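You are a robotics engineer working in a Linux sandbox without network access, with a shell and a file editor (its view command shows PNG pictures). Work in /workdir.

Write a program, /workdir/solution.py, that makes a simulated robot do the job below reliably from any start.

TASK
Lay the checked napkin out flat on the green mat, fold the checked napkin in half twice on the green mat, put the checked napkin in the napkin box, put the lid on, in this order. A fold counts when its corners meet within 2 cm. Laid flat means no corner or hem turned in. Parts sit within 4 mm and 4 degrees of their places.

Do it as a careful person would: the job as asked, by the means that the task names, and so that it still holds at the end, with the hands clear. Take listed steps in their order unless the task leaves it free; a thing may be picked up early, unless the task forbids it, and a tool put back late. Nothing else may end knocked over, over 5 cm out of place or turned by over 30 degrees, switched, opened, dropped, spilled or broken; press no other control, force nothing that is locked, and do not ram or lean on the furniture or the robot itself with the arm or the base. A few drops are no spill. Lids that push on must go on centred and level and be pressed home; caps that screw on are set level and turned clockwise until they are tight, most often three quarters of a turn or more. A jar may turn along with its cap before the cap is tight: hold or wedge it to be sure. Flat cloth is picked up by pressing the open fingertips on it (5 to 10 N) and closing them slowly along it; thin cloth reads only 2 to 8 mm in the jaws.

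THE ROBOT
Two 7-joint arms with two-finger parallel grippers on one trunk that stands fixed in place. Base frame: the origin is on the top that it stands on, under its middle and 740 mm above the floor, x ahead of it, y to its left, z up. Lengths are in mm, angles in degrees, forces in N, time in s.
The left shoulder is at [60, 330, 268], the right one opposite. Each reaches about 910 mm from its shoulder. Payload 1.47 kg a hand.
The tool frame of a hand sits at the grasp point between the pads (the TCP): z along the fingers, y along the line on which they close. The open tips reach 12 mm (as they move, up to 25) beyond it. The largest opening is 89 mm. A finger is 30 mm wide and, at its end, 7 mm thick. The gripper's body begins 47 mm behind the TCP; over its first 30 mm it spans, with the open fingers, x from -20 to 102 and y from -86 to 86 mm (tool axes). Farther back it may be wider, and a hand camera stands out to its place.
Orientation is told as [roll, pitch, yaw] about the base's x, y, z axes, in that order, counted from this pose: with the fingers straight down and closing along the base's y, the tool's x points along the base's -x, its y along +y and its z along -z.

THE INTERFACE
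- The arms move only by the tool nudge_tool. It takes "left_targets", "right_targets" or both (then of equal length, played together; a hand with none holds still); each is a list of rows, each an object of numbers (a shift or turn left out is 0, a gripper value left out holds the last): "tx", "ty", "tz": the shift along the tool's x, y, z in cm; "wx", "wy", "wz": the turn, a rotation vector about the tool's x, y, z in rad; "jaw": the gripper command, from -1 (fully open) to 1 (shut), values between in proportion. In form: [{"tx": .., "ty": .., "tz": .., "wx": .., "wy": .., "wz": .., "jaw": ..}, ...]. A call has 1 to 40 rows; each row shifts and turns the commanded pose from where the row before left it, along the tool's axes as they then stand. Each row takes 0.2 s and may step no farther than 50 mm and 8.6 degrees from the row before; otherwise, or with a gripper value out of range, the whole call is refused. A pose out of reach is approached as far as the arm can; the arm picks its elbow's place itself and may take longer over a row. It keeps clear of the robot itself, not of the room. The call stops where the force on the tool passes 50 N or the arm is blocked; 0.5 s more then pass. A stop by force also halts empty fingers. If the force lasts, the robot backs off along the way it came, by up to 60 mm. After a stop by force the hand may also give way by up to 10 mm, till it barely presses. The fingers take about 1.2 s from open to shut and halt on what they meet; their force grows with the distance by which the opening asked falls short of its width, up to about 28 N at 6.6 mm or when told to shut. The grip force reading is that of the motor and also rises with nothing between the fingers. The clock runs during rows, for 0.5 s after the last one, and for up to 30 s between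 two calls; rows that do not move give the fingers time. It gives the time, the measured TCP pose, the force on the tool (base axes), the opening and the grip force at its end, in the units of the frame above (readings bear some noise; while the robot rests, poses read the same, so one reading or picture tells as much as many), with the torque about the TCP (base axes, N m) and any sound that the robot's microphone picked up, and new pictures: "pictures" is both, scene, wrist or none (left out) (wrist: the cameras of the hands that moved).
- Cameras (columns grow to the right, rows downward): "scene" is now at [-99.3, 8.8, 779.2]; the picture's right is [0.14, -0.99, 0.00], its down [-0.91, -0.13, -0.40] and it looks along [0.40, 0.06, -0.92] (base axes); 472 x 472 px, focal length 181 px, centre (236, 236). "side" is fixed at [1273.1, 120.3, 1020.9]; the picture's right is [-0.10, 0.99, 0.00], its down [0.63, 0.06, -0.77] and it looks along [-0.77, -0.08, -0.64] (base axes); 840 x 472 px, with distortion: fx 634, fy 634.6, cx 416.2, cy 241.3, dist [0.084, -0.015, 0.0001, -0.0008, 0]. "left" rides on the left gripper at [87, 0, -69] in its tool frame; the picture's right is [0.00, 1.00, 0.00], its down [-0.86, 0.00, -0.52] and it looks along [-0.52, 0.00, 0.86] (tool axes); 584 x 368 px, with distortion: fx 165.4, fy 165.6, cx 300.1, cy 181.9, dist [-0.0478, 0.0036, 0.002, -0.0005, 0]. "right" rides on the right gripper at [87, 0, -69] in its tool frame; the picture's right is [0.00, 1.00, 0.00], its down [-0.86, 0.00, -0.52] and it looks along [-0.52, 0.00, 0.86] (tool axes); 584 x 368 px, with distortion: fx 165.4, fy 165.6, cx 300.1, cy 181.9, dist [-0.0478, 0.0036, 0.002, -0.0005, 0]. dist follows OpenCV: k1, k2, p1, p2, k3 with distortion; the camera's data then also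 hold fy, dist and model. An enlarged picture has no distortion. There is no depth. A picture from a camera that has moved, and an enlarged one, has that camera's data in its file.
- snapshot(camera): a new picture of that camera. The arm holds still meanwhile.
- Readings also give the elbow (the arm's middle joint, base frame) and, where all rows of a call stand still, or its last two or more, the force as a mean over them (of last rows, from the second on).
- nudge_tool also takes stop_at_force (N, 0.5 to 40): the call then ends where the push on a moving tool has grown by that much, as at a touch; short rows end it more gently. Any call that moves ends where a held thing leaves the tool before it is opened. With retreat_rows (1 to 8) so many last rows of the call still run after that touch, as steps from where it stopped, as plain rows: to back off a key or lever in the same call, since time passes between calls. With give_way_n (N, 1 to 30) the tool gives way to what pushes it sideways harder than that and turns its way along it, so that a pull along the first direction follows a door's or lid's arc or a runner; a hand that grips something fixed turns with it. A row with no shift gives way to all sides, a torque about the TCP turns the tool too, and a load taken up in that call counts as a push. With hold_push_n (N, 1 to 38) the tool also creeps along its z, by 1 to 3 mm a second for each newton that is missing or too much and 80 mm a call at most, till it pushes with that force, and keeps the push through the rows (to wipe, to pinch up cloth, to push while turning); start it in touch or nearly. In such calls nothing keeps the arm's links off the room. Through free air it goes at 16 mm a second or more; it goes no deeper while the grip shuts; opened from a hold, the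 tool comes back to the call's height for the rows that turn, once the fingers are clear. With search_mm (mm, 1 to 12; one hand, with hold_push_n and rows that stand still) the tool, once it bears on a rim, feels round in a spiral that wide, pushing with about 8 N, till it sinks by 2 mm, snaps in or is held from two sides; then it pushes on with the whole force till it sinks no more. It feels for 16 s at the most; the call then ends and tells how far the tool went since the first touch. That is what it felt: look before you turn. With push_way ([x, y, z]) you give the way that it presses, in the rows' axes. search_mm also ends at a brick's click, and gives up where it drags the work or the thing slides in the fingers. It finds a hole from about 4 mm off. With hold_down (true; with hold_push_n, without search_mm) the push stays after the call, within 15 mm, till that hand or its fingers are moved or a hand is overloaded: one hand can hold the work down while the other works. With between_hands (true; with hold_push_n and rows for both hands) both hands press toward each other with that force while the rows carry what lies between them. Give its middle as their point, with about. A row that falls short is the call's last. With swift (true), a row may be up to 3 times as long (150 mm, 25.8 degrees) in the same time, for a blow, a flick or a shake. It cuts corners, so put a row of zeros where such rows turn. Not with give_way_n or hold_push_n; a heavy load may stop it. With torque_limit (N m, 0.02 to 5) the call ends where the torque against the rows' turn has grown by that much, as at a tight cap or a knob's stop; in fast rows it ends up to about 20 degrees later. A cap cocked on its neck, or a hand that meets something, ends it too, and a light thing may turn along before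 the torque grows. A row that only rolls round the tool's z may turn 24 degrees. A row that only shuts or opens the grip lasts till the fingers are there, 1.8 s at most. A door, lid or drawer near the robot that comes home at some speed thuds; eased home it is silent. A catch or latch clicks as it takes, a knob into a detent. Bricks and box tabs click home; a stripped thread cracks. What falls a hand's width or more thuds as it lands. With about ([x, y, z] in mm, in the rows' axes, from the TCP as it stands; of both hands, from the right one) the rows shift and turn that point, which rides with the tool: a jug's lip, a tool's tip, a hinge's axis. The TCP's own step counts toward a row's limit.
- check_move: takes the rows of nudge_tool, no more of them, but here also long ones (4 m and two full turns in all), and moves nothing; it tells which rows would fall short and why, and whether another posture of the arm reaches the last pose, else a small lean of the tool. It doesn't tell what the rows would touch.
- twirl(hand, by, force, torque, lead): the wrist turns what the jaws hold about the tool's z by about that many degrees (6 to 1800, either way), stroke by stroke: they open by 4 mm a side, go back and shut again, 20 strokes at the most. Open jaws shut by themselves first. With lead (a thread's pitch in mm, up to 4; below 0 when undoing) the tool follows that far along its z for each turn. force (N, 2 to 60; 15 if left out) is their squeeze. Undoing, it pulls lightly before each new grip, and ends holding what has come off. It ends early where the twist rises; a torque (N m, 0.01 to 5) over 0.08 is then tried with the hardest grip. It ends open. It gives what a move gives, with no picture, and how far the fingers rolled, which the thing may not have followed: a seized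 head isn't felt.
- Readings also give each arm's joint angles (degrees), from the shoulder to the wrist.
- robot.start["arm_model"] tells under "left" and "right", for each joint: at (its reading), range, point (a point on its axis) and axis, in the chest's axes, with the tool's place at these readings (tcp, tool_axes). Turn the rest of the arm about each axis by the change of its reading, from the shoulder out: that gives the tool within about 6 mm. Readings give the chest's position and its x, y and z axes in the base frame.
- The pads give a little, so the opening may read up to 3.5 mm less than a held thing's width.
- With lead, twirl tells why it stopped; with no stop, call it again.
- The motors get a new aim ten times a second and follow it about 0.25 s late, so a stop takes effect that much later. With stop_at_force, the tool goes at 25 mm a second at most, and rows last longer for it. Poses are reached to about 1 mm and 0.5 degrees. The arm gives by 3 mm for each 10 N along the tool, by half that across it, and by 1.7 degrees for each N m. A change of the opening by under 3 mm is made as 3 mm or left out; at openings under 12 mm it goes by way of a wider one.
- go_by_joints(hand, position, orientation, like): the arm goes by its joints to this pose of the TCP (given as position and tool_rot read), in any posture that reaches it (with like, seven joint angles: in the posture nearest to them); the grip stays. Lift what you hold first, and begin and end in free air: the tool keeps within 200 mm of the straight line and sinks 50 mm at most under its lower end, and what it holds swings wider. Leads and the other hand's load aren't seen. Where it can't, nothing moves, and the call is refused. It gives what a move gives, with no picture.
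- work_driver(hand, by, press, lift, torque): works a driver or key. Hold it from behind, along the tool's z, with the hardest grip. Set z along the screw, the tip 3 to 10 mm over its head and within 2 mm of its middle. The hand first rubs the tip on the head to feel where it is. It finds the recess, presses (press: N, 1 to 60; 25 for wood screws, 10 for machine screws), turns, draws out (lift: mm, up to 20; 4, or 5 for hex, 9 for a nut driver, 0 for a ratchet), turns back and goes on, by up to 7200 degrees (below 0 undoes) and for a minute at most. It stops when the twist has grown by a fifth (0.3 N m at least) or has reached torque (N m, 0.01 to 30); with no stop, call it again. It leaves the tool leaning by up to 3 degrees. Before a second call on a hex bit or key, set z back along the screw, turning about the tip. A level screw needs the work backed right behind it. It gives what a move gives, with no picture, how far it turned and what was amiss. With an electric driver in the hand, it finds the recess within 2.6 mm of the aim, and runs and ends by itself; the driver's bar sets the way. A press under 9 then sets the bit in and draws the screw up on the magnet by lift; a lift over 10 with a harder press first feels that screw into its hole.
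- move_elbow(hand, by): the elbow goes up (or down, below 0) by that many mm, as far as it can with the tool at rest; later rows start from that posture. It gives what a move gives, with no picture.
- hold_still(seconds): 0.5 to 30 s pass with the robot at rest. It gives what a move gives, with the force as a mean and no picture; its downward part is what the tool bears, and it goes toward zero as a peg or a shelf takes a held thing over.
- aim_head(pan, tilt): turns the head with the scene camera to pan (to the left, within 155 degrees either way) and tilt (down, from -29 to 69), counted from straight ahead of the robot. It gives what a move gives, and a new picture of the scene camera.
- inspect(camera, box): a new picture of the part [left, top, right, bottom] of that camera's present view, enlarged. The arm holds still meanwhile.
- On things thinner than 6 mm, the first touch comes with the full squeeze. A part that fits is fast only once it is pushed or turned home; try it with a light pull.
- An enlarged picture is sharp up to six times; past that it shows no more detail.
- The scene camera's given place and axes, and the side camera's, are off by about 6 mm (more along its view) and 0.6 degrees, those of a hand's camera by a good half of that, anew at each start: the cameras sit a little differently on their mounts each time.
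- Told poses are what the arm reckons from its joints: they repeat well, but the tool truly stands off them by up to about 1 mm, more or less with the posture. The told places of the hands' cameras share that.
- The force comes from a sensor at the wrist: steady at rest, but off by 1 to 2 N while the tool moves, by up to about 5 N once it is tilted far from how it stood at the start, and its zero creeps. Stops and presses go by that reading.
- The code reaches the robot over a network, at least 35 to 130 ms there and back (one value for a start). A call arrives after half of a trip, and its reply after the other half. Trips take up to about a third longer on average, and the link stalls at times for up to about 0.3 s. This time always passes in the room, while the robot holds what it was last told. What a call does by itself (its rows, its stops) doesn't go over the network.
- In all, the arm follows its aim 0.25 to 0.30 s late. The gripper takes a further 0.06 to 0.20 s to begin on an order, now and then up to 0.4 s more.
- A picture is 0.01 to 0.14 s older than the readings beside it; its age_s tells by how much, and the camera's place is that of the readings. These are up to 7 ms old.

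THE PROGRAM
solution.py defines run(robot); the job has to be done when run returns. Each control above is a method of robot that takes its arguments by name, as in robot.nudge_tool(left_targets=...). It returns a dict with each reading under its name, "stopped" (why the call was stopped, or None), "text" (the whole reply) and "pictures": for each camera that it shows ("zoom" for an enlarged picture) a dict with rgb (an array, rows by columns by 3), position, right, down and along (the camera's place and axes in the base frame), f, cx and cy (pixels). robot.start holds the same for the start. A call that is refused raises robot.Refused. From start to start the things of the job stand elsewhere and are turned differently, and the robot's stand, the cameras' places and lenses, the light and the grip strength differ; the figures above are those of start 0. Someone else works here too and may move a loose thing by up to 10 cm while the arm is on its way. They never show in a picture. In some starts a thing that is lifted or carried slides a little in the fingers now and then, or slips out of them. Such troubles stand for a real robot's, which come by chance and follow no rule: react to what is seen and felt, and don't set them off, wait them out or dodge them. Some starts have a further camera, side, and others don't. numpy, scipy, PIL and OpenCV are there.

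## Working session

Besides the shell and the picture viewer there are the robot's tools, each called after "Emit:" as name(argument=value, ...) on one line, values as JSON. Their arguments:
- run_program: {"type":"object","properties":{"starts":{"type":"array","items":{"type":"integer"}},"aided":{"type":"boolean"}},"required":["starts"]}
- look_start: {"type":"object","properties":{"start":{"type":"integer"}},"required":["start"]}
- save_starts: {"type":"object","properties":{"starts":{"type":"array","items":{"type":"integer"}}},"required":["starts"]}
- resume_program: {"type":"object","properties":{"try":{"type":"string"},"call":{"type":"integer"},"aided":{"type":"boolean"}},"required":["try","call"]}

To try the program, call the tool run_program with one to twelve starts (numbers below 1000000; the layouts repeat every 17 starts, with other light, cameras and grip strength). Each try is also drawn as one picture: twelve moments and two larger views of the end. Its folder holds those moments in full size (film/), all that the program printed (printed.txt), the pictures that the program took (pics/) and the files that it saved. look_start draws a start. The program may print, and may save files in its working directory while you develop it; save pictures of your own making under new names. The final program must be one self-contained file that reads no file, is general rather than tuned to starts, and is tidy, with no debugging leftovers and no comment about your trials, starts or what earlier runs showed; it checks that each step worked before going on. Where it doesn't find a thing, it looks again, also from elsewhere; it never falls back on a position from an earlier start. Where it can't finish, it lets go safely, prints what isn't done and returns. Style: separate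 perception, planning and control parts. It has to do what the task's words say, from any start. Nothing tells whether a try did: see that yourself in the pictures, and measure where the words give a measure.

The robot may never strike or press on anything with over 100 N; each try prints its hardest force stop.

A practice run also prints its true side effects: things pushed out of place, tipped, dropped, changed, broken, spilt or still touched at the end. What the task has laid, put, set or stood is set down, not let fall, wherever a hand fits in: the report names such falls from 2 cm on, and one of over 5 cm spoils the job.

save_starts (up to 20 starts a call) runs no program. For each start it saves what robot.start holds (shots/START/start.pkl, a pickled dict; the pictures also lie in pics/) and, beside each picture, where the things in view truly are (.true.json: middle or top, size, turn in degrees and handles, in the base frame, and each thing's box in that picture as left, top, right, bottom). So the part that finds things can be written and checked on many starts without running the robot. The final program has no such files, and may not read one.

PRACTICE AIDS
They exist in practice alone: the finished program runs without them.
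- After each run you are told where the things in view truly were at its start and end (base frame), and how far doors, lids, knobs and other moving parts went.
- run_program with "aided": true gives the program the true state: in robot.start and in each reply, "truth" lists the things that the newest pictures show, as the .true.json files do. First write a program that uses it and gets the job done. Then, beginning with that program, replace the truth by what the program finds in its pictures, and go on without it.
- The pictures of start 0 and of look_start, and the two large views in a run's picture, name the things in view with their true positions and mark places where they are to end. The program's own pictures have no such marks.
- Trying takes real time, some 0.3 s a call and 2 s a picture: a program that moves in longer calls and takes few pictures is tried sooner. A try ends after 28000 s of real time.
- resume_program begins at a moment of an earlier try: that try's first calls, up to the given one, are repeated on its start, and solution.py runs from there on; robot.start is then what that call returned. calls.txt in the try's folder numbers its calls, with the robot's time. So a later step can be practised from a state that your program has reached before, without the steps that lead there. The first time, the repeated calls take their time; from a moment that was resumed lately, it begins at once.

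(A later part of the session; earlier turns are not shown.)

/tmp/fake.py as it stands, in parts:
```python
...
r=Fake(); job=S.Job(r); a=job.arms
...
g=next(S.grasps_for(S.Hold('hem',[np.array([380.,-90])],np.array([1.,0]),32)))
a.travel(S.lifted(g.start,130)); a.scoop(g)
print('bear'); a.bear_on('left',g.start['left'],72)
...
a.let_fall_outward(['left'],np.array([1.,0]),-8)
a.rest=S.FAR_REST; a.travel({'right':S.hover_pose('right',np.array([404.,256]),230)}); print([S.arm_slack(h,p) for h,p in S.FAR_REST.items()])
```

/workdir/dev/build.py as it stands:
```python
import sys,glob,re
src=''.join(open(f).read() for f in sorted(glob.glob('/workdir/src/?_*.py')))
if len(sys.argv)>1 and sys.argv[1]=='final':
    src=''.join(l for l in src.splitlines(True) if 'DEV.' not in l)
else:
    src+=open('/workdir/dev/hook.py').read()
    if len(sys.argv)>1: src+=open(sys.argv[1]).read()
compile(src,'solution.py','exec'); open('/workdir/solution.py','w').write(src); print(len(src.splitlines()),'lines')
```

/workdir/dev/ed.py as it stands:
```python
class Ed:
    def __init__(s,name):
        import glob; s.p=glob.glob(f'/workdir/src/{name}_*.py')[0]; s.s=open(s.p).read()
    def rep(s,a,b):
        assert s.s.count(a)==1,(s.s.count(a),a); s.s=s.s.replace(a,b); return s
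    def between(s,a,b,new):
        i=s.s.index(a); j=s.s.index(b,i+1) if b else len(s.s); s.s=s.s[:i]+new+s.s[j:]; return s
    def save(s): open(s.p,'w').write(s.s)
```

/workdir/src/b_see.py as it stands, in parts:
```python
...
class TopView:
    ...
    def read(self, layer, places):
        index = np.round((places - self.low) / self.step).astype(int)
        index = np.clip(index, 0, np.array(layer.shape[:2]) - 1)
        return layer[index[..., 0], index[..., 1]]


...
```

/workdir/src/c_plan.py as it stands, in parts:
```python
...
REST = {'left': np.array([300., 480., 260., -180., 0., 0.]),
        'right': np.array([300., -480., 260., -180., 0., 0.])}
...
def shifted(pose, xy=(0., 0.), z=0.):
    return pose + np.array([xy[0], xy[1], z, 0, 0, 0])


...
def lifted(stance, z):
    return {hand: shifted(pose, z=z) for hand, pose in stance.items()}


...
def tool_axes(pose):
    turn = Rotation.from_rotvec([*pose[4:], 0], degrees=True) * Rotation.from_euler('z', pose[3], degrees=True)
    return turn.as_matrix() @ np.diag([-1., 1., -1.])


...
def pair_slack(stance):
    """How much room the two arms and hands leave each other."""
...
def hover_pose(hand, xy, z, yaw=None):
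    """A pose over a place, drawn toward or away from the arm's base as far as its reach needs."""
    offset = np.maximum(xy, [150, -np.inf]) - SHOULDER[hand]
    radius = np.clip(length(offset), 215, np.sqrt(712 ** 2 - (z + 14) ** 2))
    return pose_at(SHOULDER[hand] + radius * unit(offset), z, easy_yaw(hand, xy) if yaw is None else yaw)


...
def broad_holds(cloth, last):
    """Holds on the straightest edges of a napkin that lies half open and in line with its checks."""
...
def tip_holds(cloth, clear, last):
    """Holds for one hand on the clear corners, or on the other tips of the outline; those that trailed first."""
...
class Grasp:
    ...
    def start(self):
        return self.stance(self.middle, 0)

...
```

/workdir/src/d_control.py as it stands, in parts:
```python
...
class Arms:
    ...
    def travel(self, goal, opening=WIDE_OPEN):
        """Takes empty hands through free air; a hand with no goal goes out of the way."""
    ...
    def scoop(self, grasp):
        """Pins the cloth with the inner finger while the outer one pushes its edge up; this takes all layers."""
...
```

View /workdir/v/m.png

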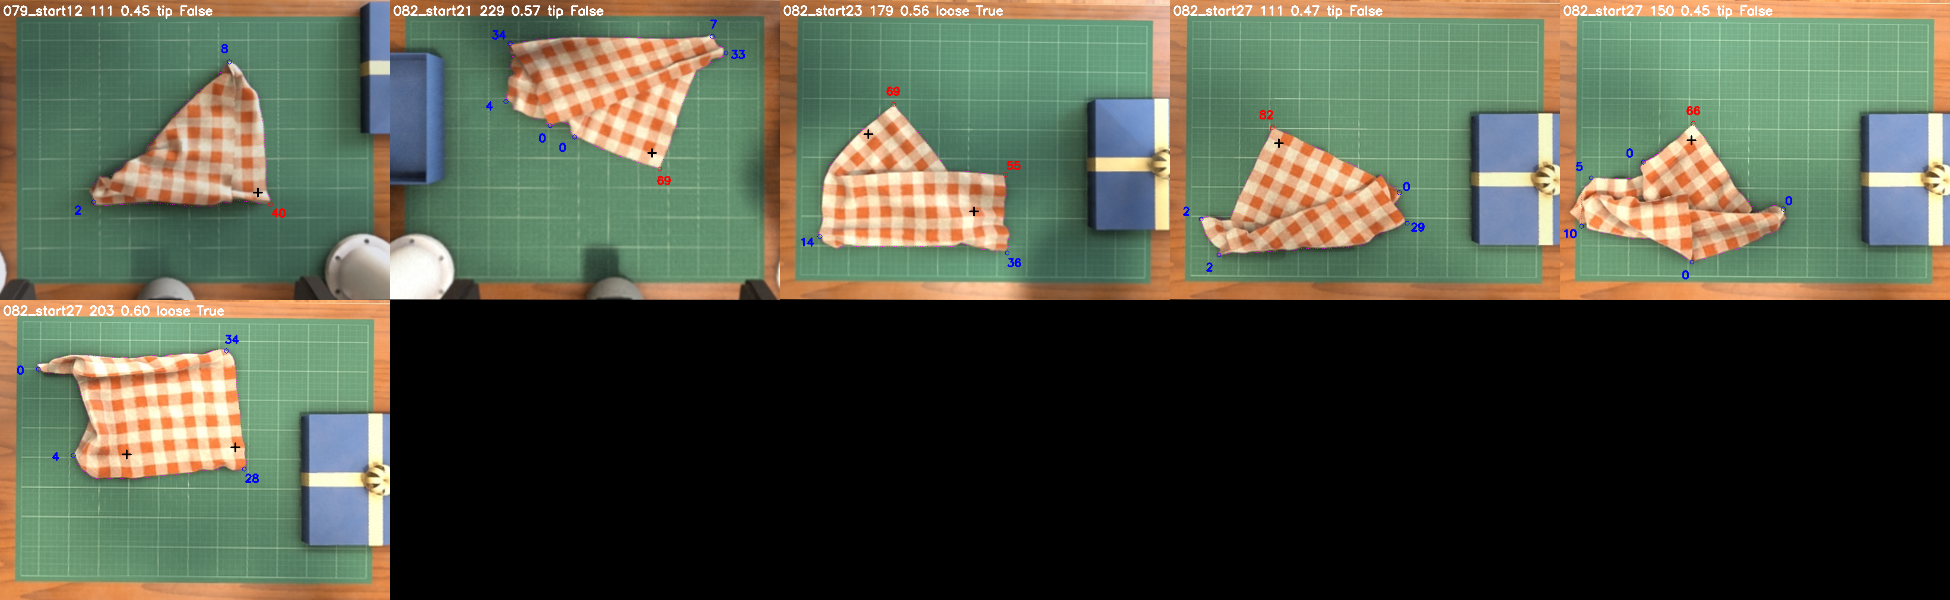

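```bash
cd /workdir/dev; PYTHONPATH=. python3 - <<'E'
from ed import Ed
c=Ed('c'); c.between("def broad_holds(","def tip_holds(",""); c.rep(" + broad_holds(cloth, last)",""); c.save()
E
cd ..; python3 dev/build.py; python3 - <<'E'
t=open('/tmp/fake.py').read()
t=t.replace("a.travel(S.lifted(g.start,130)); a.scoop(g)","p=S.shifted(g.start['left'],z=130); r.T['left']=(p[:3].copy(),S.tool_axes(p)); a.aim['left']=p; a.aim['right']=S.REST['right'].copy(); r.T['right']=(S.REST['right'][:3].copy(),S.tool_axes(S.REST['right'])); a.scoop(g)")
t=t.replace("a.rest=S.FAR_REST; a.travel({'right':S.hover_pose('right',np.array([404.,256]),230)}); ","print(S.pair_slack({**S.FAR_REST,'right':S.hover_pose('right',np.array([404.,256]),230)})); ")
open('/tmp/fake.py','w').write(t)
E
python3 /tmp/fake.py; cat dev/sm.py | head -40
```

```text
2160 lines
l 6 [357.6 -90.   28.8] [-3.4  0.  90. ] 42.0
l 2 [357.6 -90.   28.8] [-3.4  0.  90. ] 42.0
l 8 [364.4 -90.   30.1] [-4.9  0.  90. ] 27.0
l 4 [368.5 -90.   27.9] [-6.9  0.  90. ] 17.000000000000004
l 10 [374.6 -90.   28.1] [-7.9  0.  90. ] 10
l 7 [357.6 -90.   30.8] [-3.4  0.  90. ] 42.0
l 2 [358.  -90.   29.3] [-2.3  0.  90. ] 42.0
l 2 [358.  -90.   29.3] [-2.3  0.  90. ] 42.0
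l 8 [365.1 -90.   30.5] [-3.4  0.  90. ] 27.0
l 4 [369.5 -90.   26.8] [-4.8  0.  90. ] 17.000000000000004
l 10 [375.7 -90.   26.8] [-5.5  0.  90. ] 10
l 1 [375.7 -90.   42.8] [-5.5  0.  90. ] 10
bear
l 4 [380.  -90.   20.7] [-0.  0. 90.] 72.0
l 2 [380.  -90.   20.7] [-0.  0. 90.] 72.0
l 1 [380.  -90.   20.7] [-0.  0. 90.] 72.0
lid
l 5 [380.  -90.   20.7] [-0.  0. 90.] 72.0
l 1 [380.  -90.   20.7] [-0.  0. 90.] 72.0
l 2 [380.  -90.   20.7] [-0.  0. 90.] 72.0
l 5 [380.  -90.   20.7] [-0.  0. 90.] 72.0
l 1 [380.  -90.   32.9] [-0.  0. 90.] 72.0
True
l 6 [342.  -90.   24.9] [-0.  0. 90.] 28.0
156.51603034960473
[np.float64(115.0), np.float64(115.0)]
import sys,re,numpy as np
for f in sys.argv[1:]:
    print('==',f.split('/')[-1]); clock=0; out=[]; last=None
    for l in open(f+'/log.txt'):
        m=re.match(r'\[(\d+) \d+s c([\d.]+)\]',l)
        if m: call,clock=int(m.group(1)),float(m.group(2)); continue
        m=re.match(r'  TRUE napkin (\[\[.*\]\]) open (\S+) top (\S+) d (.*)',l)
        if m: C=np.array(eval(m.group(1))); last=f"{m.group(2)} z{','.join(map(str,C[:,2]))} {m.group(4).replace(' ','')}"; continue
        t=l.split()
        if 'NOTE plan' in l and 'middle' not in l:
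            if t[2]=='square': out.append(f'  {clock:.0f} {last} SQ')
            elif t[2]=='hem': out.append(f"  {clock:.0f} {last} {' '.join(t[2:]).replace('w308 ','')}")
            elif out and out[-1].startswith('  .'): out[-1]+=f" {t[2][0]}{t[3][1]}{t[-2]}"
            else: out.append(f"  . {clock:.0f} {last} {t[2][0]}{t[3][1]}{t[-2]}")
        elif 'NOTE spread' in l: out.append(f'  {clock:.0f} {last} iron')
        elif 'REL before' in l and last and float(last.split()[0])>0.8: out.append(f'  {clock:.0f} {last} FLAT')
        elif 'NOTE RESULT' in l: out.append(f"  {clock:.0f} RESULT {l.split('RESULT')[1].split('top')[0].replace(' ','')}")
        elif 'NOTE FOLD' in l: out[-1]+=' '+re.sub(r'\s+',' ',re.sub(r'\.\d?','',l.split('NOTE')[1]))
        elif any(k in l for k in('SETBACK','TROUBLE','EXCEPTION','MOVED')): out.append(f'  {clock:.0f} #{call} '+l.strip()[5:110])
    print('\n'.join(out))
```

Emit:
run_program(starts=[17,18,20,21,22,23,24,25,27,29,31,32], aided=true)

```text
start 17: the program ran to its end; ended at 496 s after 278 calls; force stops 0; side effects: none; picture: runs/083_start17/film.png
truly, at the start (base frame, mm): checked napkin middle [336.0, -127.0, 21.0], its own corners [[425.0, -151.0, 1.0], [345.0, -53.0, 2.0], [364.0, -71.0, 24.0], [273.0, -227.0, 24.0]], 20% lying open; green mat top [265.0, -100.0, 0.0], turned 90.0 degrees; napkin box top [253.0, 158.0, 4.0], turned -163.0 degrees; napkin box middle [253.0, 158.0, 20.0], turned -163.0 degrees; bow lid middle [307.0, -322.0, 22.0], turned -24.0 degrees
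truly, at the end (base frame, mm): checked napkin middle [162.0, 163.0, 7.0], its own corners [[198.0, 263.0, 5.0], [198.0, 263.0, 10.0], [214.0, 257.0, 5.0], [214.0, 233.0, 6.0]], 27% lying open; green mat top [265.0, -100.0, 0.0], turned 90.0 degrees; napkin box top [172.0, 160.0, 4.0], turned -162.0 degrees; napkin box middle [172.0, 160.0, 20.0], turned -162.0 degrees; bow lid middle [172.0, 160.0, 44.0], turned 18.0 degrees; teal t-shirt middle [119.0, -673.0, 36.0], its own corners (two of the hem, then the upper outer ends) [[115.0, -594.0, 5.0], [123.0, -666.0, 5.0], [21.0, -722.0, 5.0], [196.0, -618.0, 5.0]], the middle of its top edge [96.0, -757.0, 9.0], 20% lying open; washing tub middle [110.0, -670.0, 35.0], turned 180.0 degrees

start 18: the program ran to its end; ended at 655 s after 366 calls; force stops 0; side effects: none; picture: runs/083_start18/film.png
truly, at the start (base frame, mm): checked napkin middle [405.0, -17.0, 20.0], its own corners [[493.0, -36.0, 1.0], [412.0, 34.0, 1.0], [434.0, 27.0, 42.0], [357.0, -143.0, 26.0]], 23% lying open; green mat top [365.0, 0.0, 0.0], turned 90.0 degrees; napkin box top [404.0, 256.0, 4.0], turned -71.0 degrees; napkin box middle [404.0, 256.0, 20.0], turned -71.0 degrees; bow lid middle [346.0, -241.0, 22.0], turned 1.0 degrees
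truly, at the end (base frame, mm): checked napkin middle [399.0, 15.0, 9.0], its own corners [[417.0, 79.0, 2.0], [383.0, -133.0, 22.0], [347.0, 3.0, 1.0], [382.0, 223.0, 14.0]], 49% lying open; green mat top [365.0, 0.0, 0.0], turned 90.0 degrees; napkin box top [401.0, 385.0, 4.0], turned -90.0 degrees; napkin box middle [401.0, 385.0, 20.0], turned -90.0 degrees; bow lid middle [481.0, -385.0, 22.0], turned 1.0 degrees
Not done: lay the napkin flat, fold it in half, fold it in half again, put it in the box, put the lid on; dev time cap.

start 20: the program ran to its end; ended at 660 s after 343 calls; force stops 0; side effects: none; picture: runs/083_start20/film.png
truly, at the start (base frame, mm): checked napkin middle [316.0, 19.0, 19.0], its own corners [[391.0, -25.0, 1.0], [338.0, 65.0, 1.0], [356.0, 58.0, 36.0], [243.0, -88.0, 6.0]], 22% lying open; green mat top [315.0, 0.0, 0.0], turned 90.0 degrees; napkin box top [345.0, 248.0, 4.0], turned -158.0 degrees; napkin box middle [345.0, 248.0, 20.0], turned -158.0 degrees; bow lid middle [368.0, -260.0, 22.0], turned -38.0 degrees
truly, at the end (base frame, mm): checked napkin middle [411.0, 30.0, 6.0], its own corners [[498.0, -154.0, 11.0], [438.0, 141.0, 7.0], [289.0, 204.0, 1.0], [288.0, -106.0, 1.0]], 65% lying open; green mat top [315.0, 0.0, 0.0], turned 90.0 degrees; napkin box top [310.0, 385.0, 4.0], turned -180.0 degrees; napkin box middle [310.0, 385.0, 20.0], turned -180.0 degrees; bow lid middle [430.0, -385.0, 22.0], turned 0.0 degrees
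Not done: lay the napkin flat, fold it in half, fold it in half again, put it in the box, put the lid on; dev time cap.

start 21: the program ran to its end; ended at 734 s after 385 calls; force stops 0; side effects: none; picture: runs/083_start21/film.png
truly, at the start (base frame, mm): checked napkin middle [270.0, 39.0, 20.0], its own corners [[358.0, 31.0, 5.0], [271.0, 86.0, 1.0], [282.0, 94.0, 1.0], [211.0, -85.0, 1.0]], 21% lying open; green mat top [265.0, 50.0, 0.0], turned 90.0 degrees; napkin box top [288.0, 306.0, 4.0], turned -10.0 degrees; napkin box middle [288.0, 306.0, 20.0], turned -10.0 degrees; bow lid middle [280.0, -213.0, 22.0], turned -101.0 degrees
truly, at the end (base frame, mm): checked napkin middle [388.0, -98.0, 4.0], its own corners [[470.0, -41.0, 14.0], [486.0, -54.0, 1.0], [459.0, -17.0, 8.0], [450.0, -17.0, 6.0]], 28% lying open; green mat top [265.0, 50.0, 0.0], turned 90.0 degrees; napkin box top [319.0, 386.0, 4.0], turned 0.0 degrees; napkin box middle [319.0, 386.0, 20.0], turned 0.0 degrees; bow lid middle [380.0, -386.0, 22.0], turned -90.0 degrees
Not done: lay the napkin flat, fold it in half, fold it in half again, put it in the box, put the lid on; dev time cap.

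start 22: the program ran to its end; ended at 546 s after 307 calls; force stops 0; side effects: none; picture: runs/083_start22/film.png
truly, at the start (base frame, mm): checked napkin middle [448.0, -49.0, 23.0], its own corners [[507.0, -119.0, 2.0], [511.0, 0.0, 1.0], [505.0, -35.0, 13.0], [332.0, -116.0, 1.0]], 21% lying open; green mat top [365.0, -50.0, 0.0], turned 90.0 degrees; napkin box top [398.0, 225.0, 4.0], turned 141.0 degrees; napkin box middle [398.0, 225.0, 20.0], turned 141.0 degrees; bow lid middle [436.0, -314.0, 22.0], turned -29.0 degrees
truly, at the end (base frame, mm): checked napkin middle [393.0, 227.0, 7.0], its own corners [[501.0, 228.0, 10.0], [491.0, 240.0, 10.0], [500.0, 226.0, 5.0], [496.0, 227.0, 8.0]], 26% lying open; green mat top [365.0, -50.0, 0.0], turned 90.0 degrees; napkin box top [397.0, 225.0, 4.0], turned 141.0 degrees; napkin box middle [397.0, 225.0, 20.0], turned 141.0 degrees; bow lid middle [397.0, 224.0, 44.0], turned -39.0 degrees; teal t-shirt middle [219.0, -623.0, 36.0], its own corners (two of the hem, then the upper outer ends) [[215.0, -544.0, 5.0], [223.0, -616.0, 5.0], [121.0, -672.0, 5.0], [296.0, -568.0, 5.0]], the middle of its top edge [196.0, -707.0, 9.0], 20% lying open; washing tub middle [210.0, -620.0, 35.0], turned 180.0 degrees

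start 23: the program ran to its end; ended at 493 s after 278 calls; force stops 0; side effects: none; picture: runs/083_start23/film.png
truly, at the start (base frame, mm): checked napkin middle [474.0, -90.0, 19.0], its own corners [[555.0, -121.0, 1.0], [481.0, -41.0, 1.0], [477.0, -62.0, 49.0], [447.0, -227.0, 1.0]], 23% lying open; green mat top [415.0, -150.0, 0.0], turned 90.0 degrees; napkin box top [416.0, 122.0, 4.0], turned -102.0 degrees; napkin box middle [416.0, 122.0, 20.0], turned -102.0 degrees; bow lid middle [394.0, -446.0, 22.0], turned 91.0 degrees
truly, at the end (base frame, mm): checked napkin middle [408.0, 121.0, 8.0], its own corners [[504.0, 162.0, 7.0], [493.0, 170.0, 8.0], [509.0, 164.0, 5.0], [506.0, 162.0, 6.0]], 25% lying open; green mat top [415.0, -150.0, 0.0], turned 90.0 degrees; napkin box top [416.0, 124.0, 4.0], turned -103.0 degrees; napkin box middle [416.0, 124.0, 20.0], turned -103.0 degrees; bow lid middle [414.0, 124.0, 44.0], turned 77.0 degrees; teal t-shirt middle [269.0, -723.0, 36.0], its own corners (two of the hem, then the upper outer ends) [[265.0, -644.0, 5.0], [273.0, -716.0, 5.0], [171.0, -772.0, 5.0], [346.0, -668.0, 5.0]], the middle of its top edge [246.0, -807.0, 9.0], 20% lying open; washing tub middle [260.0, -720.0, 35.0], turned 180.0 degrees

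start 24: the program ran to its end; ended at 452 s after 265 calls; force stops 0; side effects: none; picture: runs/083_start24/film.png
truly, at the start (base frame, mm): checked napkin middle [375.0, -5.0, 21.0], its own corners [[469.0, -28.0, 4.0], [386.0, 41.0, 1.0], [404.0, 44.0, 28.0], [352.0, -124.0, 5.0]], 22% lying open; green mat top [415.0, 0.0, 0.0], turned 90.0 degrees; napkin box top [516.0, 263.0, 4.0], turned -10.0 degrees; napkin box middle [516.0, 263.0, 20.0], turned -10.0 degrees; bow lid middle [467.0, -303.0, 22.0], turned 89.0 degrees
truly, at the end (base frame, mm): checked napkin middle [505.0, 268.0, 7.0], its own corners [[591.0, 334.0, 5.0], [590.0, 327.0, 6.0], [585.0, 336.0, 12.0], [586.0, 331.0, 14.0]], 26% lying open; green mat top [415.0, 0.0, 0.0], turned 90.0 degrees; napkin box top [516.0, 261.0, 4.0], turned -11.0 degrees; napkin box middle [516.0, 261.0, 20.0], turned -11.0 degrees; bow lid middle [514.0, 261.0, 44.0], turned 79.0 degrees; teal t-shirt middle [270.0, -579.0, 36.0], its own corners (two of the hem, then the upper outer ends) [[268.0, -499.0, 5.0], [274.0, -572.0, 5.0], [170.0, -625.0, 5.0], [349.0, -526.0, 5.0]], the middle of its top edge [245.0, -662.0, 9.0], 21% lying open; washing tub middle [261.0, -575.0, 35.0], turned 178.0 degrees

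start 25: the program ran to its end; ended at 466 s after 263 calls; force stops 0; side effects: none; picture: runs/083_start25/film.png
truly, at the start (base frame, mm): checked napkin middle [383.0, -50.0, 22.0], its own corners [[463.0, -90.0, 1.0], [407.0, 15.0, 1.0], [423.0, -12.0, 23.0], [301.0, -149.0, 12.0]], 18% lying open; green mat top [315.0, -50.0, 0.0], turned 90.0 degrees; napkin box top [308.0, 169.0, 4.0], turned -151.0 degrees; napkin box middle [308.0, 169.0, 20.0], turned -151.0 degrees; bow lid middle [294.0, -331.0, 22.0], turned 148.0 degrees
truly, at the end (base frame, mm): checked napkin middle [301.0, 161.0, 7.0], its own corners [[344.0, 258.0, 11.0], [349.0, 255.0, 11.0], [320.0, 263.0, 7.0], [341.0, 259.0, 5.0]], 27% lying open; green mat top [315.0, -50.0, 0.0], turned 90.0 degrees; napkin box top [307.0, 168.0, 4.0], turned -150.0 degrees; napkin box middle [307.0, 168.0, 20.0], turned -150.0 degrees; bow lid middle [306.0, 166.0, 44.0], turned -150.0 degrees; teal t-shirt middle [169.0, -623.0, 36.0], its own corners (two of the hem, then the upper outer ends) [[165.0, -544.0, 5.0], [173.0, -616.0, 5.0], [71.0, -672.0, 5.0], [246.0, -568.0, 5.0]], the middle of its top edge [146.0, -707.0, 9.0], 20% lying open; washing tub middle [160.0, -620.0, 35.0], turned 180.0 degrees

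start 27: the program ran to its end; ended at 623 s after 360 calls; force stops 0; side effects: none; picture: runs/083_start27/film.png
truly, at the start (base frame, mm): checked napkin middle [415.0, -133.0, 20.0], its own corners [[498.0, -146.0, 2.0], [456.0, -63.0, 1.0], [414.0, -92.0, 47.0], [358.0, -230.0, 25.0]], 25% lying open; green mat top [415.0, -100.0, 0.0], turned 90.0 degrees; napkin box top [378.0, 108.0, 4.0], turned 133.0 degrees; napkin box middle [378.0, 108.0, 20.0], turned 133.0 degrees; bow lid middle [363.0, -360.0, 22.0], turned 57.0 degrees
truly, at the end (base frame, mm): checked napkin middle [376.0, 107.0, 7.0], its own corners [[382.0, 214.0, 5.0], [381.0, 209.0, 10.0], [385.0, 214.0, 9.0], [386.0, 210.0, 7.0]], 26% lying open; green mat top [415.0, -100.0, 0.0], turned 90.0 degrees; napkin box top [379.0, 109.0, 4.0], turned 133.0 degrees; napkin box middle [379.0, 109.0, 20.0], turned 133.0 degrees; bow lid middle [380.0, 108.0, 44.0], turned 133.0 degrees; teal t-shirt middle [269.0, -673.0, 36.0], its own corners (two of the hem, then the upper outer ends) [[265.0, -594.0, 5.0], [273.0, -666.0, 5.0], [171.0, -722.0, 5.0], [346.0, -618.0, 5.0]], the middle of its top edge [246.0, -757.0, 9.0], 20% lying open; washing tub middle [260.0, -670.0, 35.0], turned 180.0 degrees

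start 29: the program ran to its end; ended at 660 s after 347 calls; force stops 0; side effects: none; picture: runs/083_start29/film.png
truly, at the start (base frame, mm): checked napkin middle [239.0, -25.0, 19.0], its own corners [[326.0, -36.0, 7.0], [257.0, 25.0, 1.0], [266.0, 31.0, 20.0], [156.0, -124.0, 1.0]], 21% lying open; green mat top [265.0, -50.0, 0.0], turned 90.0 degrees; napkin box top [312.0, 223.0, 4.0], turned 57.0 degrees; napkin box middle [312.0, 223.0, 20.0], turned 57.0 degrees; bow lid middle [390.0, -433.0, 22.0], turned -173.0 degrees
truly, at the end (base frame, mm): checked napkin middle [316.0, 227.0, 8.0], its own corners [[417.0, 248.0, 14.0], [416.0, 250.0, 13.0], [422.0, 256.0, 8.0], [410.0, 253.0, 12.0]], 26% lying open; green mat top [265.0, -50.0, 0.0], turned 90.0 degrees; napkin box top [315.0, 224.0, 4.0], turned 57.0 degrees; napkin box middle [315.0, 224.0, 20.0], turned 57.0 degrees; bow lid middle [316.0, 224.0, 44.0], turned -123.0 degrees; teal t-shirt middle [119.0, -623.0, 36.0], its own corners (two of the hem, then the upper outer ends) [[115.0, -544.0, 5.0], [123.0, -616.0, 5.0], [21.0, -672.0, 5.0], [196.0, -568.0, 5.0]], the middle of its top edge [96.0, -707.0, 9.0], 20% lying open; washing tub middle [110.0, -620.0, 35.0], turned 180.0 degrees

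start 31: the program ran to its end; ended at 662 s after 348 calls; force stops 0; side effects: none; picture: runs/083_start31/film.png
truly, at the start (base frame, mm): checked napkin middle [410.0, -187.0, 19.0], its own corners [[499.0, -215.0, 1.0], [413.0, -126.0, 1.0], [421.0, -163.0, 52.0], [374.0, -323.0, 3.0]], 25% lying open; green mat top [415.0, -150.0, 0.0], turned 90.0 degrees; napkin box top [431.0, 63.0, 4.0], turned -30.0 degrees; napkin box middle [431.0, 63.0, 20.0], turned -30.0 degrees; bow lid middle [411.0, -434.0, 22.0], turned 27.0 degrees
truly, at the end (base frame, mm): checked napkin middle [395.0, -58.0, 3.0], its own corners [[248.0, 84.0, 1.0], [538.0, 104.0, 1.0], [559.0, -166.0, 1.0], [269.0, -180.0, 12.0]], 87% lying open; green mat top [415.0, -150.0, 0.0], turned 90.0 degrees; napkin box top [436.0, 338.0, 4.0], turned 0.0 degrees; napkin box middle [436.0, 338.0, 20.0], turned 0.0 degrees; bow lid middle [415.0, -433.0, 22.0], turned -5.0 degrees
Not done: lay the napkin flat, fold it in half, fold it in half again, put it in the box, put the lid on; dev time cap.

start 32: the program ran to its end; ended at 661 s after 331 calls; force stops 0; side effects: none; picture: runs/083_start32/film.png
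truly, at the start (base frame, mm): checked napkin middle [538.0, -164.0, 21.0], its own corners [[619.0, -196.0, 7.0], [552.0, -105.0, 1.0], [579.0, -123.0, 8.0], [470.0, -268.0, 2.0]], 21% lying open; green mat top [465.0, -200.0, 0.0], turned 90.0 degrees; napkin box top [453.0, 89.0, 4.0], turned 167.0 degrees; napkin box middle [453.0, 89.0, 20.0], turned 167.0 degrees; bow lid middle [510.0, -434.0, 22.0], turned 98.0 degrees
truly, at the end (base frame, mm): checked napkin middle [466.0, -74.0, 2.0], its own corners [[312.0, 82.0, 1.0], [337.0, -192.0, 19.0], [608.0, -233.0, 6.0], [602.0, 45.0, 1.0]], 94% lying open; green mat top [465.0, -200.0, 0.0], turned 90.0 degrees; napkin box top [459.0, 290.0, 4.0], turned -180.0 degrees; napkin box middle [459.0, 290.0, 20.0], turned -180.0 degrees; bow lid middle [520.0, -480.0, 22.0], turned 91.0 degrees
Not done: lay the napkin flat, fold it in half, fold it in half again, put it in the box, put the lid on; dev time cap.
```

```bash
cd /workdir; python3 dev/sm.py runs/083_start*
```

```text
== 083_start17
  59 #46 SETBACK stopped in row 4 (left hand): the force on the tool changed by as much as was asked; the commande
  . 114 0.2 z1,2,24,1 [125,34,180,174,102,184] h3c-90 t3c90 l4c0
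  211 0.63 z1,3,13,1 [208,272,301,248,116,433] hem lr t-43 c180 -394
  239 0.96 z9,5,9,1 [311,312,301,299,437,428] iron
  301 0.97 z11,3,10,1 [312,311,298,294,433,425] FLAT
  323 RESULT [7,20,301,305,306,309]  FOLD 1 [321 159 321 161] 3 [1 0 2 4] 
  366 RESULT [4,8,9,23,23,30]  FOLD 2 [163 166 162 163] 6 [5 1 9 3] 
  428 RESULT [5,17,17,24,33,34]  FOLD 2 [162 171 168 158] 10 [ 2 3 14 1] 
== 083_start18
  57 #47 SETBACK the grip on the box failed
  . 109 0.23 z1,1,42,2 [107,47,193,169,96,188] t3c-90 l4c180 l3c0
  194 0.8 z5,1,1,3 [280,281,305,282,393,418] hem lr t-2 c180 -415
  220 0.98 z7,1,1,1 [314,310,298,295,436,424] iron
  251 0.97 z6,1,1,1 [314,310,289,287,436,412] hem lr t91 c180 -415
  280 0.98 z6,1,1,1 [306,306,307,309,440,429] iron
  311 0.98 z5,1,1,1 [298,299,311,313,438,426] hem FLIP rl t-3 c180 -415
  335 0.99 z1,5,11,15 [308,307,299,309,441,424] iron
  366 0.99 z1,2,9,14 [310,311,303,313,439,435] FLAT
  393 RESULT [13,20,296,300,310,314]  FOLD 1 [322 161 321 162] 4 [1 1 5 3] 
  441 RESULT [17,18,18,19,25,25]  FOLD 2 [165 176 162 163] 13 [ 1 1 15 4] 
  441 #252 SETBACK round the second fold is askew
  . 448 0.26 z1,22,6,10 [25,18,18,25,19,17] t3c90 l3c180
  503 0.71 z2,8,11,10 [270,150,290,278,418,216] hem rl t-23 c0 -398
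  522 0.95 z2,8,10,13 [299,308,305,307,441,420] iron
  552 0.96 z1,6,11,12 [302,309,306,298,435,425] FLAT
  581 RESULT [13,14,299,307,308,316]  FOLD 1 [323 159 327 161] 5 [2 0 7 4] 
  620 RESULT [9,14,19,19,25,30]  FOLD 2 [164 172 165 158] 7 [6 9 7 3] 
  620 #346 SETBACK round the second fold is askew
  . 627 0.26 z13,1,1,21 [19,9,25,19,14,30] t3c90
  653 #364 TROUBLE dev time cap
== 083_start20
  . 106 0.22 z1,1,36,6 [104,40,187,161,97,180] h3c90 t3c90 l3c180
  204 0.92 z4,1,1,1 [308,310,279,308,423,429] iron
  237 0.96 z5,1,1,1 [309,311,301,311,438,433] hem rl t1 c0 -398
  265 0.97 z1,1,1,1 [306,313,305,308,435,436] iron
  298 0.98 z1,1,1,1 [311,312,311,309,440,438] FLAT
  328 RESULT [5,5,309,312,313,317]  FOLD 1 [323 160 322 161] 3 [1 0 5 2] 
  376 RESULT [3,5,6,6,7,8]  FOLD 2 [162 162 161 163] 6 [10 1 6 6] 
  449 RESULT [3,3,7,7,8,8]
  449 #244 SETBACK round the napkin does not lie in the box
  . 484 0.25 z1,1,3,3 [7,3,8,3,8,7] t3c90 t3c90 t3c-90 l4c180 l3c0 l3c0
  658 #341 TROUBLE dev time cap
== 083_start21
  . 115 0.21 z5,1,1,1 [103,14,193,187,99,181] h3c90 t3c90
  155 #103 SETBACK stopped in row 12 (right hand): the held thing left the tool; the commanded pose is now the measu
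  . 164 0.29 z1,2,1,1 [167,30,82,131,196,54] t3c90 l4c0 l3c180
  248 0.75 z1,1,8,4 [280,294,198,313,390,378] hem rl t6 c0 -348
  273 0.92 z3,1,1,12 [295,300,307,299,436,412] iron
  310 0.94 z1,1,1,8 [308,301,309,305,444,422] hem lr t3 c180 -394
  341 0.97 z1,1,1,8 [313,298,308,312,442,428] iron
  367 0.96 z1,1,1,7 [308,305,306,313,443,429] SQ
  385 0.99 z1,1,1,7 [312,309,309,314,441,439] FLAT
  416 RESULT [6,7,307,312,313,318]  FOLD 1 [325 162 324 161] 4 [1 1 6 5] 
  461 RESULT [15,17,22,25,32,46]  FOLD 2 [164 193 165 173] 19 [12 1 29 11] 
  461 #258 SETBACK round the second fold is askew
  . 468 0.28 z9,1,2,11 [22,25,17,32,46,15] t3c90 t3c90 l3c90 l3c-90
  592 0.71 z13,2,18,1 [103,306,276,296,397,274] hem lr t18 c180 -394
  616 0.94 z11,6,21,1 [304,305,292,304,424,427] iron
  652 0.96 z10,4,2,1 [303,310,306,305,432,434] FLAT
  679 RESULT [4,12,306,309,310,313]  FOLD 1 [321 159 321 163] 5 [2 1 3 8] 
  728 RESULT [9,24,27,32,46,52]  FOLD 2 [164 186 177 164] 22 [ 6 1 30 3] 
  728 #378 SETBACK round the second fold is askew
  732 #383 TROUBLE dev time cap
== 083_start22
  . 112 0.21 z2,1,13,1 [119,37,191,175,85,213] h3c-90 t3c90 l4c180 l3c0
  221 0.85 z1,1,3,1 [222,298,290,304,381,406] hem lr t3 c180 -412
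  241 0.99 z1,1,4,2 [307,302,313,314,443,431] iron
  277 0.99 z1,1,2,1 [300,302,309,314,440,426] hem lr t-90 c180 -412
  308 0.97 z1,1,1,1 [306,304,302,299,437,419] iron
  339 0.99 z1,1,1,2 [312,308,307,310,441,434] FLAT
  367 RESULT [5,6,306,311,312,316]  FOLD 1 [323 161 320 161] 2 [1 0 3 3] 
  414 RESULT [5,6,7,8,8,8]  FOLD 2 [164 163 164 162] 2 [1 1 3 3] 
  478 RESULT [6,6,6,13,15,18]  FOLD 2 [162 166 165 158] 3 [2 2 5 2 ] 
== 083_start23
  . 79 0.23 z1,1,49,1 [109,53,174,151,109,189] h3c90 t3c90 l4c180 l3c0
  187 0.71 z1,1,2,1 [298,172,307,248,402,325] hem rl t1 c0 -398
  216 0.78 z6,1,3,1 [303,186,307,266,415,335] hem lr t3 c180 -466
  245 0.98 z9,1,1,1 [315,316,314,299,446,433] iron
  272 0.98 z7,1,1,1 [315,310,312,304,444,434] SQ
  293 0.99 z8,1,1,1 [316,312,313,306,443,439] FLAT
  321 RESULT [4,5,306,309,310,313]  FOLD 1 [323 162 322 162] 3 [1 0 5 3 ] 
  361 RESULT [3,4,4,12,15,16]  FOLD 2 [162 168 166 160 ] 7 [8 7 9 3 ] 
  425 RESULT [2,4,6,14,16,17]  FOLD 2 [156 166 161 156 ] 4 [3 5 4 1] 
== 083_start24
  . 94 0.22 z4,1,28,5 [108,33,177,151,100,169] t3c90 l4c180
  152 0.66 z1,2,1,1 [243,297,297,207,148,436] hem rl t-37 c0 -398
  176 0.94 z9,3,1,10 [306,304,305,301,422,439] iron
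  206 0.95 z11,2,1,1 [309,307,306,304,425,442] SQ
  226 0.97 z11,2,1,1 [313,309,312,307,441,436] FLAT
  254 RESULT [2,13,309,310,313,315]  FOLD 1 [322 160 319 164] 2 [1 1 1 3] 
  303 RESULT [4,11,11,15,17,21]  FOLD 2 [165 168 161 168] 6 [6 1 7 3] 
  367 RESULT [6,7,9,10,11,12]  FOLD 2 [163 163 157 160] 2 [3 2 3 1 ] 
== 083_start25
  . 94 0.18 z1,1,23,12 [119,38,184,173,90,196] h3c90 t3c-90 l4c180 l3c0
  212 0.8 z10,1,1,1 [276,310,213,308,372,412] hem lr t3 c180 -394
  232 0.99 z7,4,1,13 [316,311,313,313,446,441] iron
  265 0.99 z8,3,1,4 [309,313,309,313,439,441] FLAT
  294 RESULT [4,6,314,314,317,317]  FOLD 1 [322 160 321 161] 7 [ 0 11 4 2] 
  341 RESULT [2,4,6,8,9,12]  FOLD 2 [164 167 160 159 ] 3 [2 4 4 2 ] 
  400 RESULT [6,7,11,22,25,31]  FOLD 2 [157 173 171 157] 13 [ 3 2 16 3] 
== 083_start27
  . 98 0.26 z2,1,47,6 [93,69,172,181,110,213] h3c-90 t3c90 t3c90 l4c180 t3c90 l4c180 t3c90 l4c180 l3c0
  335 0.76 z1,2,1,6 [267,285,246,304,413,367] hem lr t2 c180 -463
  356 0.97 z1,1,3,6 [313,309,313,308,445,434] iron
  381 0.96 z1,1,5,5 [311,309,309,309,446,430] SQ
  401 0.99 z1,1,5,6 [314,312,311,312,445,438] FLAT
  428 RESULT [5,10,311,314,314,318]  FOLD 1 [323 162 323 163] 3 [1 2 5 2] 
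  471 RESULT [5,5,10,10,11,11]  FOLD 2 [165 164 164 161] 4 [2 1 6 5] 
  560 RESULT [4,5,5,6,6,7]  FOLD 2 [162 160 162 157] 1 [2 1 3 1] 
== 083_start29
  . 96 0.21 z7,1,20,1 [92,22,191,192,91,180] h3c90 t3c90 l4c0 l3c180
  206 0.8 z1,16,1,11 [296,281,275,230,416,342] hem lr t3 c180 -392
  240 0.95 z6,1,1,16 [304,307,281,276,443,378] hem lr t-82 c180 -392
  277 0.97 z7,1,8,19 [306,299,282,281,443,380] hem FLIP rl t-92 c180 -392
  287 #161 SETBACK stopped in row 17 (right hand): the held thing left the tool; the commanded pose is now the measu
  . 309 0.31 z1,16,4,-24 [113,81,75,243,184,153] t3c90 l3c90
  378 0.83 z1,11,1,1 [265,299,267,220,414,319] hem lr t-93 c180 -392
  400 0.97 z1,8,6,1 [309,304,310,312,442,431] iron
  459 0.99 z1,7,1,1 [306,308,311,313,441,434] FLAT
  485 RESULT [4,8,309,312,312,315]  FOLD 1 [325 163 324 163] 3 [0 1 6 3 ] 
  525 RESULT [2,5,6,8,9,10]  FOLD 2 [161 168 164 162] 5 [6 5 8 5 ] 
  589 RESULT [2,7,9,11,12,13]  FOLD 2 [160 167 162 156] 5 [2 6 2 2] 
== 083_start31
  56 #46 SETBACK stopped in row 4 (left hand): the force on the tool changed by as much as was asked; the commande
  . 110 0.25 z1,1,52,3 [124,64,174,165,107,201] h3c90 t3c-90
  152 #105 SETBACK the hands would come too close to each other
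  . 170 0.16 z21,20,7,1 [39,69,78,32,65,30] t3c90 t3c-90 t3c90 l4c180 l3c0
  321 0.79 z3,1,1,1 [245,315,271,299,390,411] hem lr t-4 c180 -469
  347 0.97 z1,1,6,6 [298,302,311,313,435,431] iron
  376 0.97 z1,1,3,3 [296,301,310,314,439,424] hem lr t89 c180 -469
  403 0.98 z1,1,1,1 [308,305,305,305,438,427] iron
  432 0.98 z1,1,1,2 [308,311,314,309,441,437] FLAT
  460 RESULT [6,7,307,309,313,315]  FOLD 1 [324 161 320 161] 2 [3 0 3 2] 
  508 RESULT [1,16,17,52,55,56]  FOLD 2 [164 174 172 162] 11 [ 9 11 9 3] 
  508 #272 SETBACK round the second fold is askew
  . 514 0.27 z3,3,5,1 [1,17,52,55,16,56] t3c90 t3c-90 l3c180 l3c0
  630 0.77 z1,6,1,7 [243,236,249,264,376,322] hem lr t-3 c180 -469
  660 #346 TROUBLE dev time cap
== 083_start32
  . 100 0.21 z7,1,8,2 [113,33,181,166,83,182] h3c-90 t3c90 l3c180
  191 0.95 z5,17,6,4 [308,290,310,300,429,426] iron
  223 0.98 z4,4,1,1 [313,306,310,310,439,437] FLAT
  251 RESULT [3,5,311,312,313,314]  FOLD 1 [326 161 323 163] 2 [3 2 2 3] 
  300 RESULT [1,5,10,12,12,13]  FOLD 2 [168 171 165 162] 7 [6 9 2 3] 
  300 #161 SETBACK round the second fold is askew
  . 308 0.26 z11,1,1,10 [13,5,10,1,12,12] t3c90 l4c180 l3c0 l3c0 l3c0 l3c180
  489 0.84 z1,25,3,1 [289,261,308,269,418,378] hem rl t0 c0 -398
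  517 0.94 z1,24,6,1 [286,282,306,306,439,393] hem lr t92 c180 -484
  562 0.96 z1,23,6,1 [273,286,292,307,437,380] hem rl t-90 c0 -398
  595 0.95 z1,19,4,1 [276,277,277,300,435,360] hem lr t95 c180 -484
  637 0.93 z1,21,2,1 [268,282,287,288,431,360] hem rl t-92 c0 -398
  659 #329 TROUBLE dev time cap
```

```bash
cd /workdir; python3 dev/lev.py runs/083* | cut -c1-220; for d in runs/083_start*; do echo == $d; grep -E "INFO level|INFO lid" $d/log.txt | tr '\n' ' '; echo; grep -B12 -A16 "INFO scoop" $d/log.txt | grep -E "NOTE (REL|INFO scoop)" ; grep -A3 "STAGE packed" $d/log.txt | grep -E "REL|RESULT"; done | cut -c1-200
```

```text
083_start17  l rot [ -0.1  -0.1 -91.7] F [-1.7  0.8 11.6] lever  -13 o 9.6 shift  1.9 Fend [-0.6 -0.2  8.2] | before [-148 -152  153  157] end [171 167 171 171] diff   -3
083_start18  l rot [  0.    0.1 -97. ] F [-1.4  1.5  9. ] lever  -17 o 7.4 shift  2.2 Fend [0.2 0.1 7.6] | before [-143 -158  152  156] end [153 151 157 166] diff    6
083_start18  l rot [  0.   -0.1 -96.6] F [-1.   2.1  9.4] lever  -13 o 3.1 shift  1.3 Fend [ 0.8 -0.5  7.4] | before [-146 -156  160  152] end [161 157 161 144] diff  -12
083_start20  l rot [  0.1   0.  -91.8] F [-0.7  1.9  9.8] lever  -15 o 6.7 shift  2.2 Fend [1.1 0.1 7.6] | before [-151 -155  162  158] end [159 153 161 156] diff   -4
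083_start21  l rot [ -0.1   0.  -92.2] F [-1.9  1.1 10.1] lever  -11 o 3.2 shift  1.1 Fend [-1.1 -0.4  7.9] | before [-156 -150  162  157] end [146 161 182 169] diff   16
083_start21  l rot [ -0.2  -0.1 -91.2] F [-1.3  0.9 10.3] lever  -14 o 8.1 shift  0.8 Fend [-1.  -0.1  8.6] | before [-154 -150  155  159] end [152 143 167 185] diff   24
083_start22  l rot [ -0.1  -0.2 -95.8] F [-1.6  2.1 10.6] lever  -14 o 5.9 shift  2.0 Fend [-0.8 -0.1  9. ] | before [-152 -157  159  154] end [160 158 164 156] diff   -1
083_start23  l rot [  0.    0.1 -96.3] F [-1.1  1.8 12.6] lever   -9 o 3.2 shift  0.5 Fend [ 1.2 -0.9  5.9] | before [-156 -152  157  154] end [160 163 164 150] diff   -6
083_start24  l rot [ -0.1   0.  -96.2] F [-1.2  1.6 10.7] lever  -19 o 5.1 shift  1.5 Fend [-0.8  0.1  8.2] | before [-157 -152  157  156] end [170 153 168 167] diff    4
083_start25  l rot [ -0.2  -0.1 -92.6] F [-1.6  1.1  8.3] lever  -12 o 5.3 shift  1.8 Fend [-0.8  0.1  7.1] | before [-156 -156  160  158] end [163 157 167 165] diff    3
083_start27  l rot [ -0.1  -0.1 -98.7] F [-0.9  1.7  9.2] lever  -17 o 3.2 shift  1.8 Fend [0.8 0.  5.3] | before [-153 -156  161  158] end [162 154 163 153] diff   -5
083_start29  l rot [ -0.1  -0.2 -91.1] F [-1.7  1.9 11.2] lever  -12 o 3.2 shift  1.7 Fend [-1.  -0.4  8.9] | before [-154 -157  158  155] end [161 159 164 165] diff    4
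083_start31  l rot [  0.3  -0.3 -95.2] F [-0.4  1.4  9.2] lever   -6 o 5.6 shift  2.2 Fend [0.7 0.2 7.6] | before [-153 -154  161  155] end [161 151 166 149] diff   -3
083_start32  l rot [  0.1   0.  -99.3] F [-1.   0.8  8.7] lever  -14 o 4.1 shift  2.1 Fend [-1.1 -0.2  9. ] | before [-155 -157  158  155] end [167 161 168 169] diff    4
== runs/083_start17
  NOTE INFO level [0.  0.3] -13.7 11.9   NOTE INFO lid top 42.3 70.6 
  NOTE INFO scoop 3.3 6.7 (32, 4.0, 8)
  NOTE REL scooped [[128, 85, 1], [127, 84, 6], [124, 89, 1], [128, 60, 1]]
  NOTE REL end [[-107, 90, 5], [-107, 89, 10], [-94, 79, 5], [-101, 56, 6]]
  NOTE REL end [[-107, 90, 5], [-107, 89, 10], [-94, 79, 5], [-101, 56, 6]]
  NOTE RESULT [5, 17, 17, 24, 33, 34] top 22.0
== runs/083_start18
  NOTE INFO level [0.  0.3] -16.0 9.4   NOTE INFO level [0.  0.3] -12.6 10.2 
== runs/083_start20
  NOTE INFO level [0.  0.3] 5.1 10.5 
  NOTE INFO scoop 9.6 6.2 (32, 4.0, 8)
  NOTE REL scooped [[126, 82, 1], [131, 77, 1], [133, 79, 3], [125, 81, 4]]
  NOTE INFO scoop 1.7 5.7 (22, 2.9, 8)
  NOTE REL scooped [[130, 83, 1], [135, 78, 1], [137, 80, 3], [129, 81, 3]]
  NOTE REL end [[130, 83, 1], [135, 78, 1], [137, 80, 3], [129, 81, 3]]
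  NOTE REL end [[130, 83, 1], [135, 78, 1], [137, 80, 3], [129, 81, 3]]
  NOTE RESULT [3, 3, 7, 7, 8, 8] top 23.0
== runs/083_start21
  NOTE INFO level [0.  0.2] -12.2 10.2   NOTE INFO level [0.  0.3] -3.9 9.5 
== runs/083_start22
  NOTE INFO level [0.  0.3] -16.4 10.1   NOTE INFO lid top 42.5 71.7 
  NOTE INFO scoop 2.3 11.1 (32, 2.0, 13)
  NOTE REL scooped [[132, 79, 6], [124, 79, 7], [126, 77, 1], [126, 73, 4]]
  NOTE REL end [[-82, 67, 10], [-97, 70, 10], [-81, 63, 5], [-86, 63, 8]]
  NOTE REL end [[-82, 67, 10], [-97, 70, 10], [-81, 63, 5], [-86, 63, 8]]
  NOTE RESULT [6, 6, 6, 13, 15, 18] top 27.0
== runs/083_start23
  NOTE INFO level [0.  0.3] 4.2 10.6   NOTE INFO lid top 42.6 73.9 
  NOTE INFO scoop 3.5 10.1 (32, 2.0, 13)
  NOTE REL scooped [[130, 73, 1], [117, 80, 3], [126, 74, 1], [128, 70, 1]]
  NOTE REL end [[-83, 55, 7], [-96, 61, 8], [-79, 60, 5], [-81, 57, 6]]
  NOTE REL end [[-83, 55, 7], [-96, 61, 8], [-79, 60, 5], [-81, 57, 6]]
  NOTE RESULT [2, 4, 6, 14, 16, 17] top 29.0
== runs/083_start24
  NOTE INFO level [0.  0.5] -10.0 10.3   NOTE INFO lid top 42.4 73.8 
  NOTE INFO scoop 3.2 11.3 (32, 2.0, 13)
  NOTE REL scooped [[111, 86, 1], [128, 73, 1], [126, 82, 6], [125, 78, 7]]
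  NOTE REL end [[-102, 90, 5], [-102, 83, 6], [-109, 91, 12], [-106, 86, 14]]
  NOTE REL end [[-102, 90, 5], [-102, 83, 6], [-109, 91, 12], [-106, 86, 14]]
  NOTE RESULT [6, 7, 9, 10, 11, 12] top 22.0
== runs/083_start25
  NOTE INFO level [0.  0.2] -13.7 9.3   NOTE INFO lid top 42.4 72.9 
  NOTE INFO scoop 2.3 12.4 (32, 2.0, 13)
  NOTE REL scooped [[128, 81, 5], [132, 75, 5], [127, 79, 5], [123, 83, 1]]
  NOTE REL end [[-84, 72, 11], [-81, 66, 11], [-103, 88, 7], [-86, 74, 5]]
  NOTE REL end [[-84, 72, 11], [-81, 66, 11], [-103, 88, 7], [-86, 74, 5]]
  NOTE RESULT [6, 7, 11, 22, 25, 31] top 20.0
== runs/083_start27
  NOTE INFO level [0.  0.3] -11.0 9.6   NOTE INFO lid top 42.6 71.0 
  NOTE INFO scoop 10.4 8.5 (32, 2.9, 8)
  NOTE REL scooped [[125, 85, 1], [124, 83, 5], [133, 81, 3], [132, 77, 2]]
  NOTE INFO scoop 7.2 12.4 (32, 2.0, 13)
  NOTE REL scooped [[129, 85, 1], [128, 83, 5], [137, 81, 3], [136, 77, 2]]
  NOTE REL end [[-93, 74, 5], [-96, 72, 10], [-90, 73, 9], [-92, 69, 7]]
  NOTE REL end [[-93, 74, 5], [-96, 72, 10], [-90, 73, 9], [-92, 69, 7]]
  NOTE RESULT [4, 5, 5, 6, 6, 7] top 16.0
== runs/083_start29
  NOTE INFO level [0.  0.3] -14.1 11.3   NOTE INFO lid top 42.5 70.0 
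  NOTE INFO scoop 4.1 10.0 (32, 2.0, 13)
  NOTE REL scooped [[129, 73, 8], [126, 70, 6], [124, 79, 3], [126, 72, 9]]
  NOTE REL end [[-87, 75, 14], [-89, 76, 13], [-88, 85, 7], [-97, 77, 12]]
  NOTE REL end [[-87, 75, 14], [-89, 76, 13], [-88, 85, 7], [-97, 77, 12]]
  NOTE RESULT [2, 7, 9, 11, 12, 13] top 24.0
== runs/083_start31
  NOTE INFO level [0.  0.1] -4.3 9.0 
== runs/083_start32
  NOTE INFO level [0.  0.3] -3.6 9.1 
```

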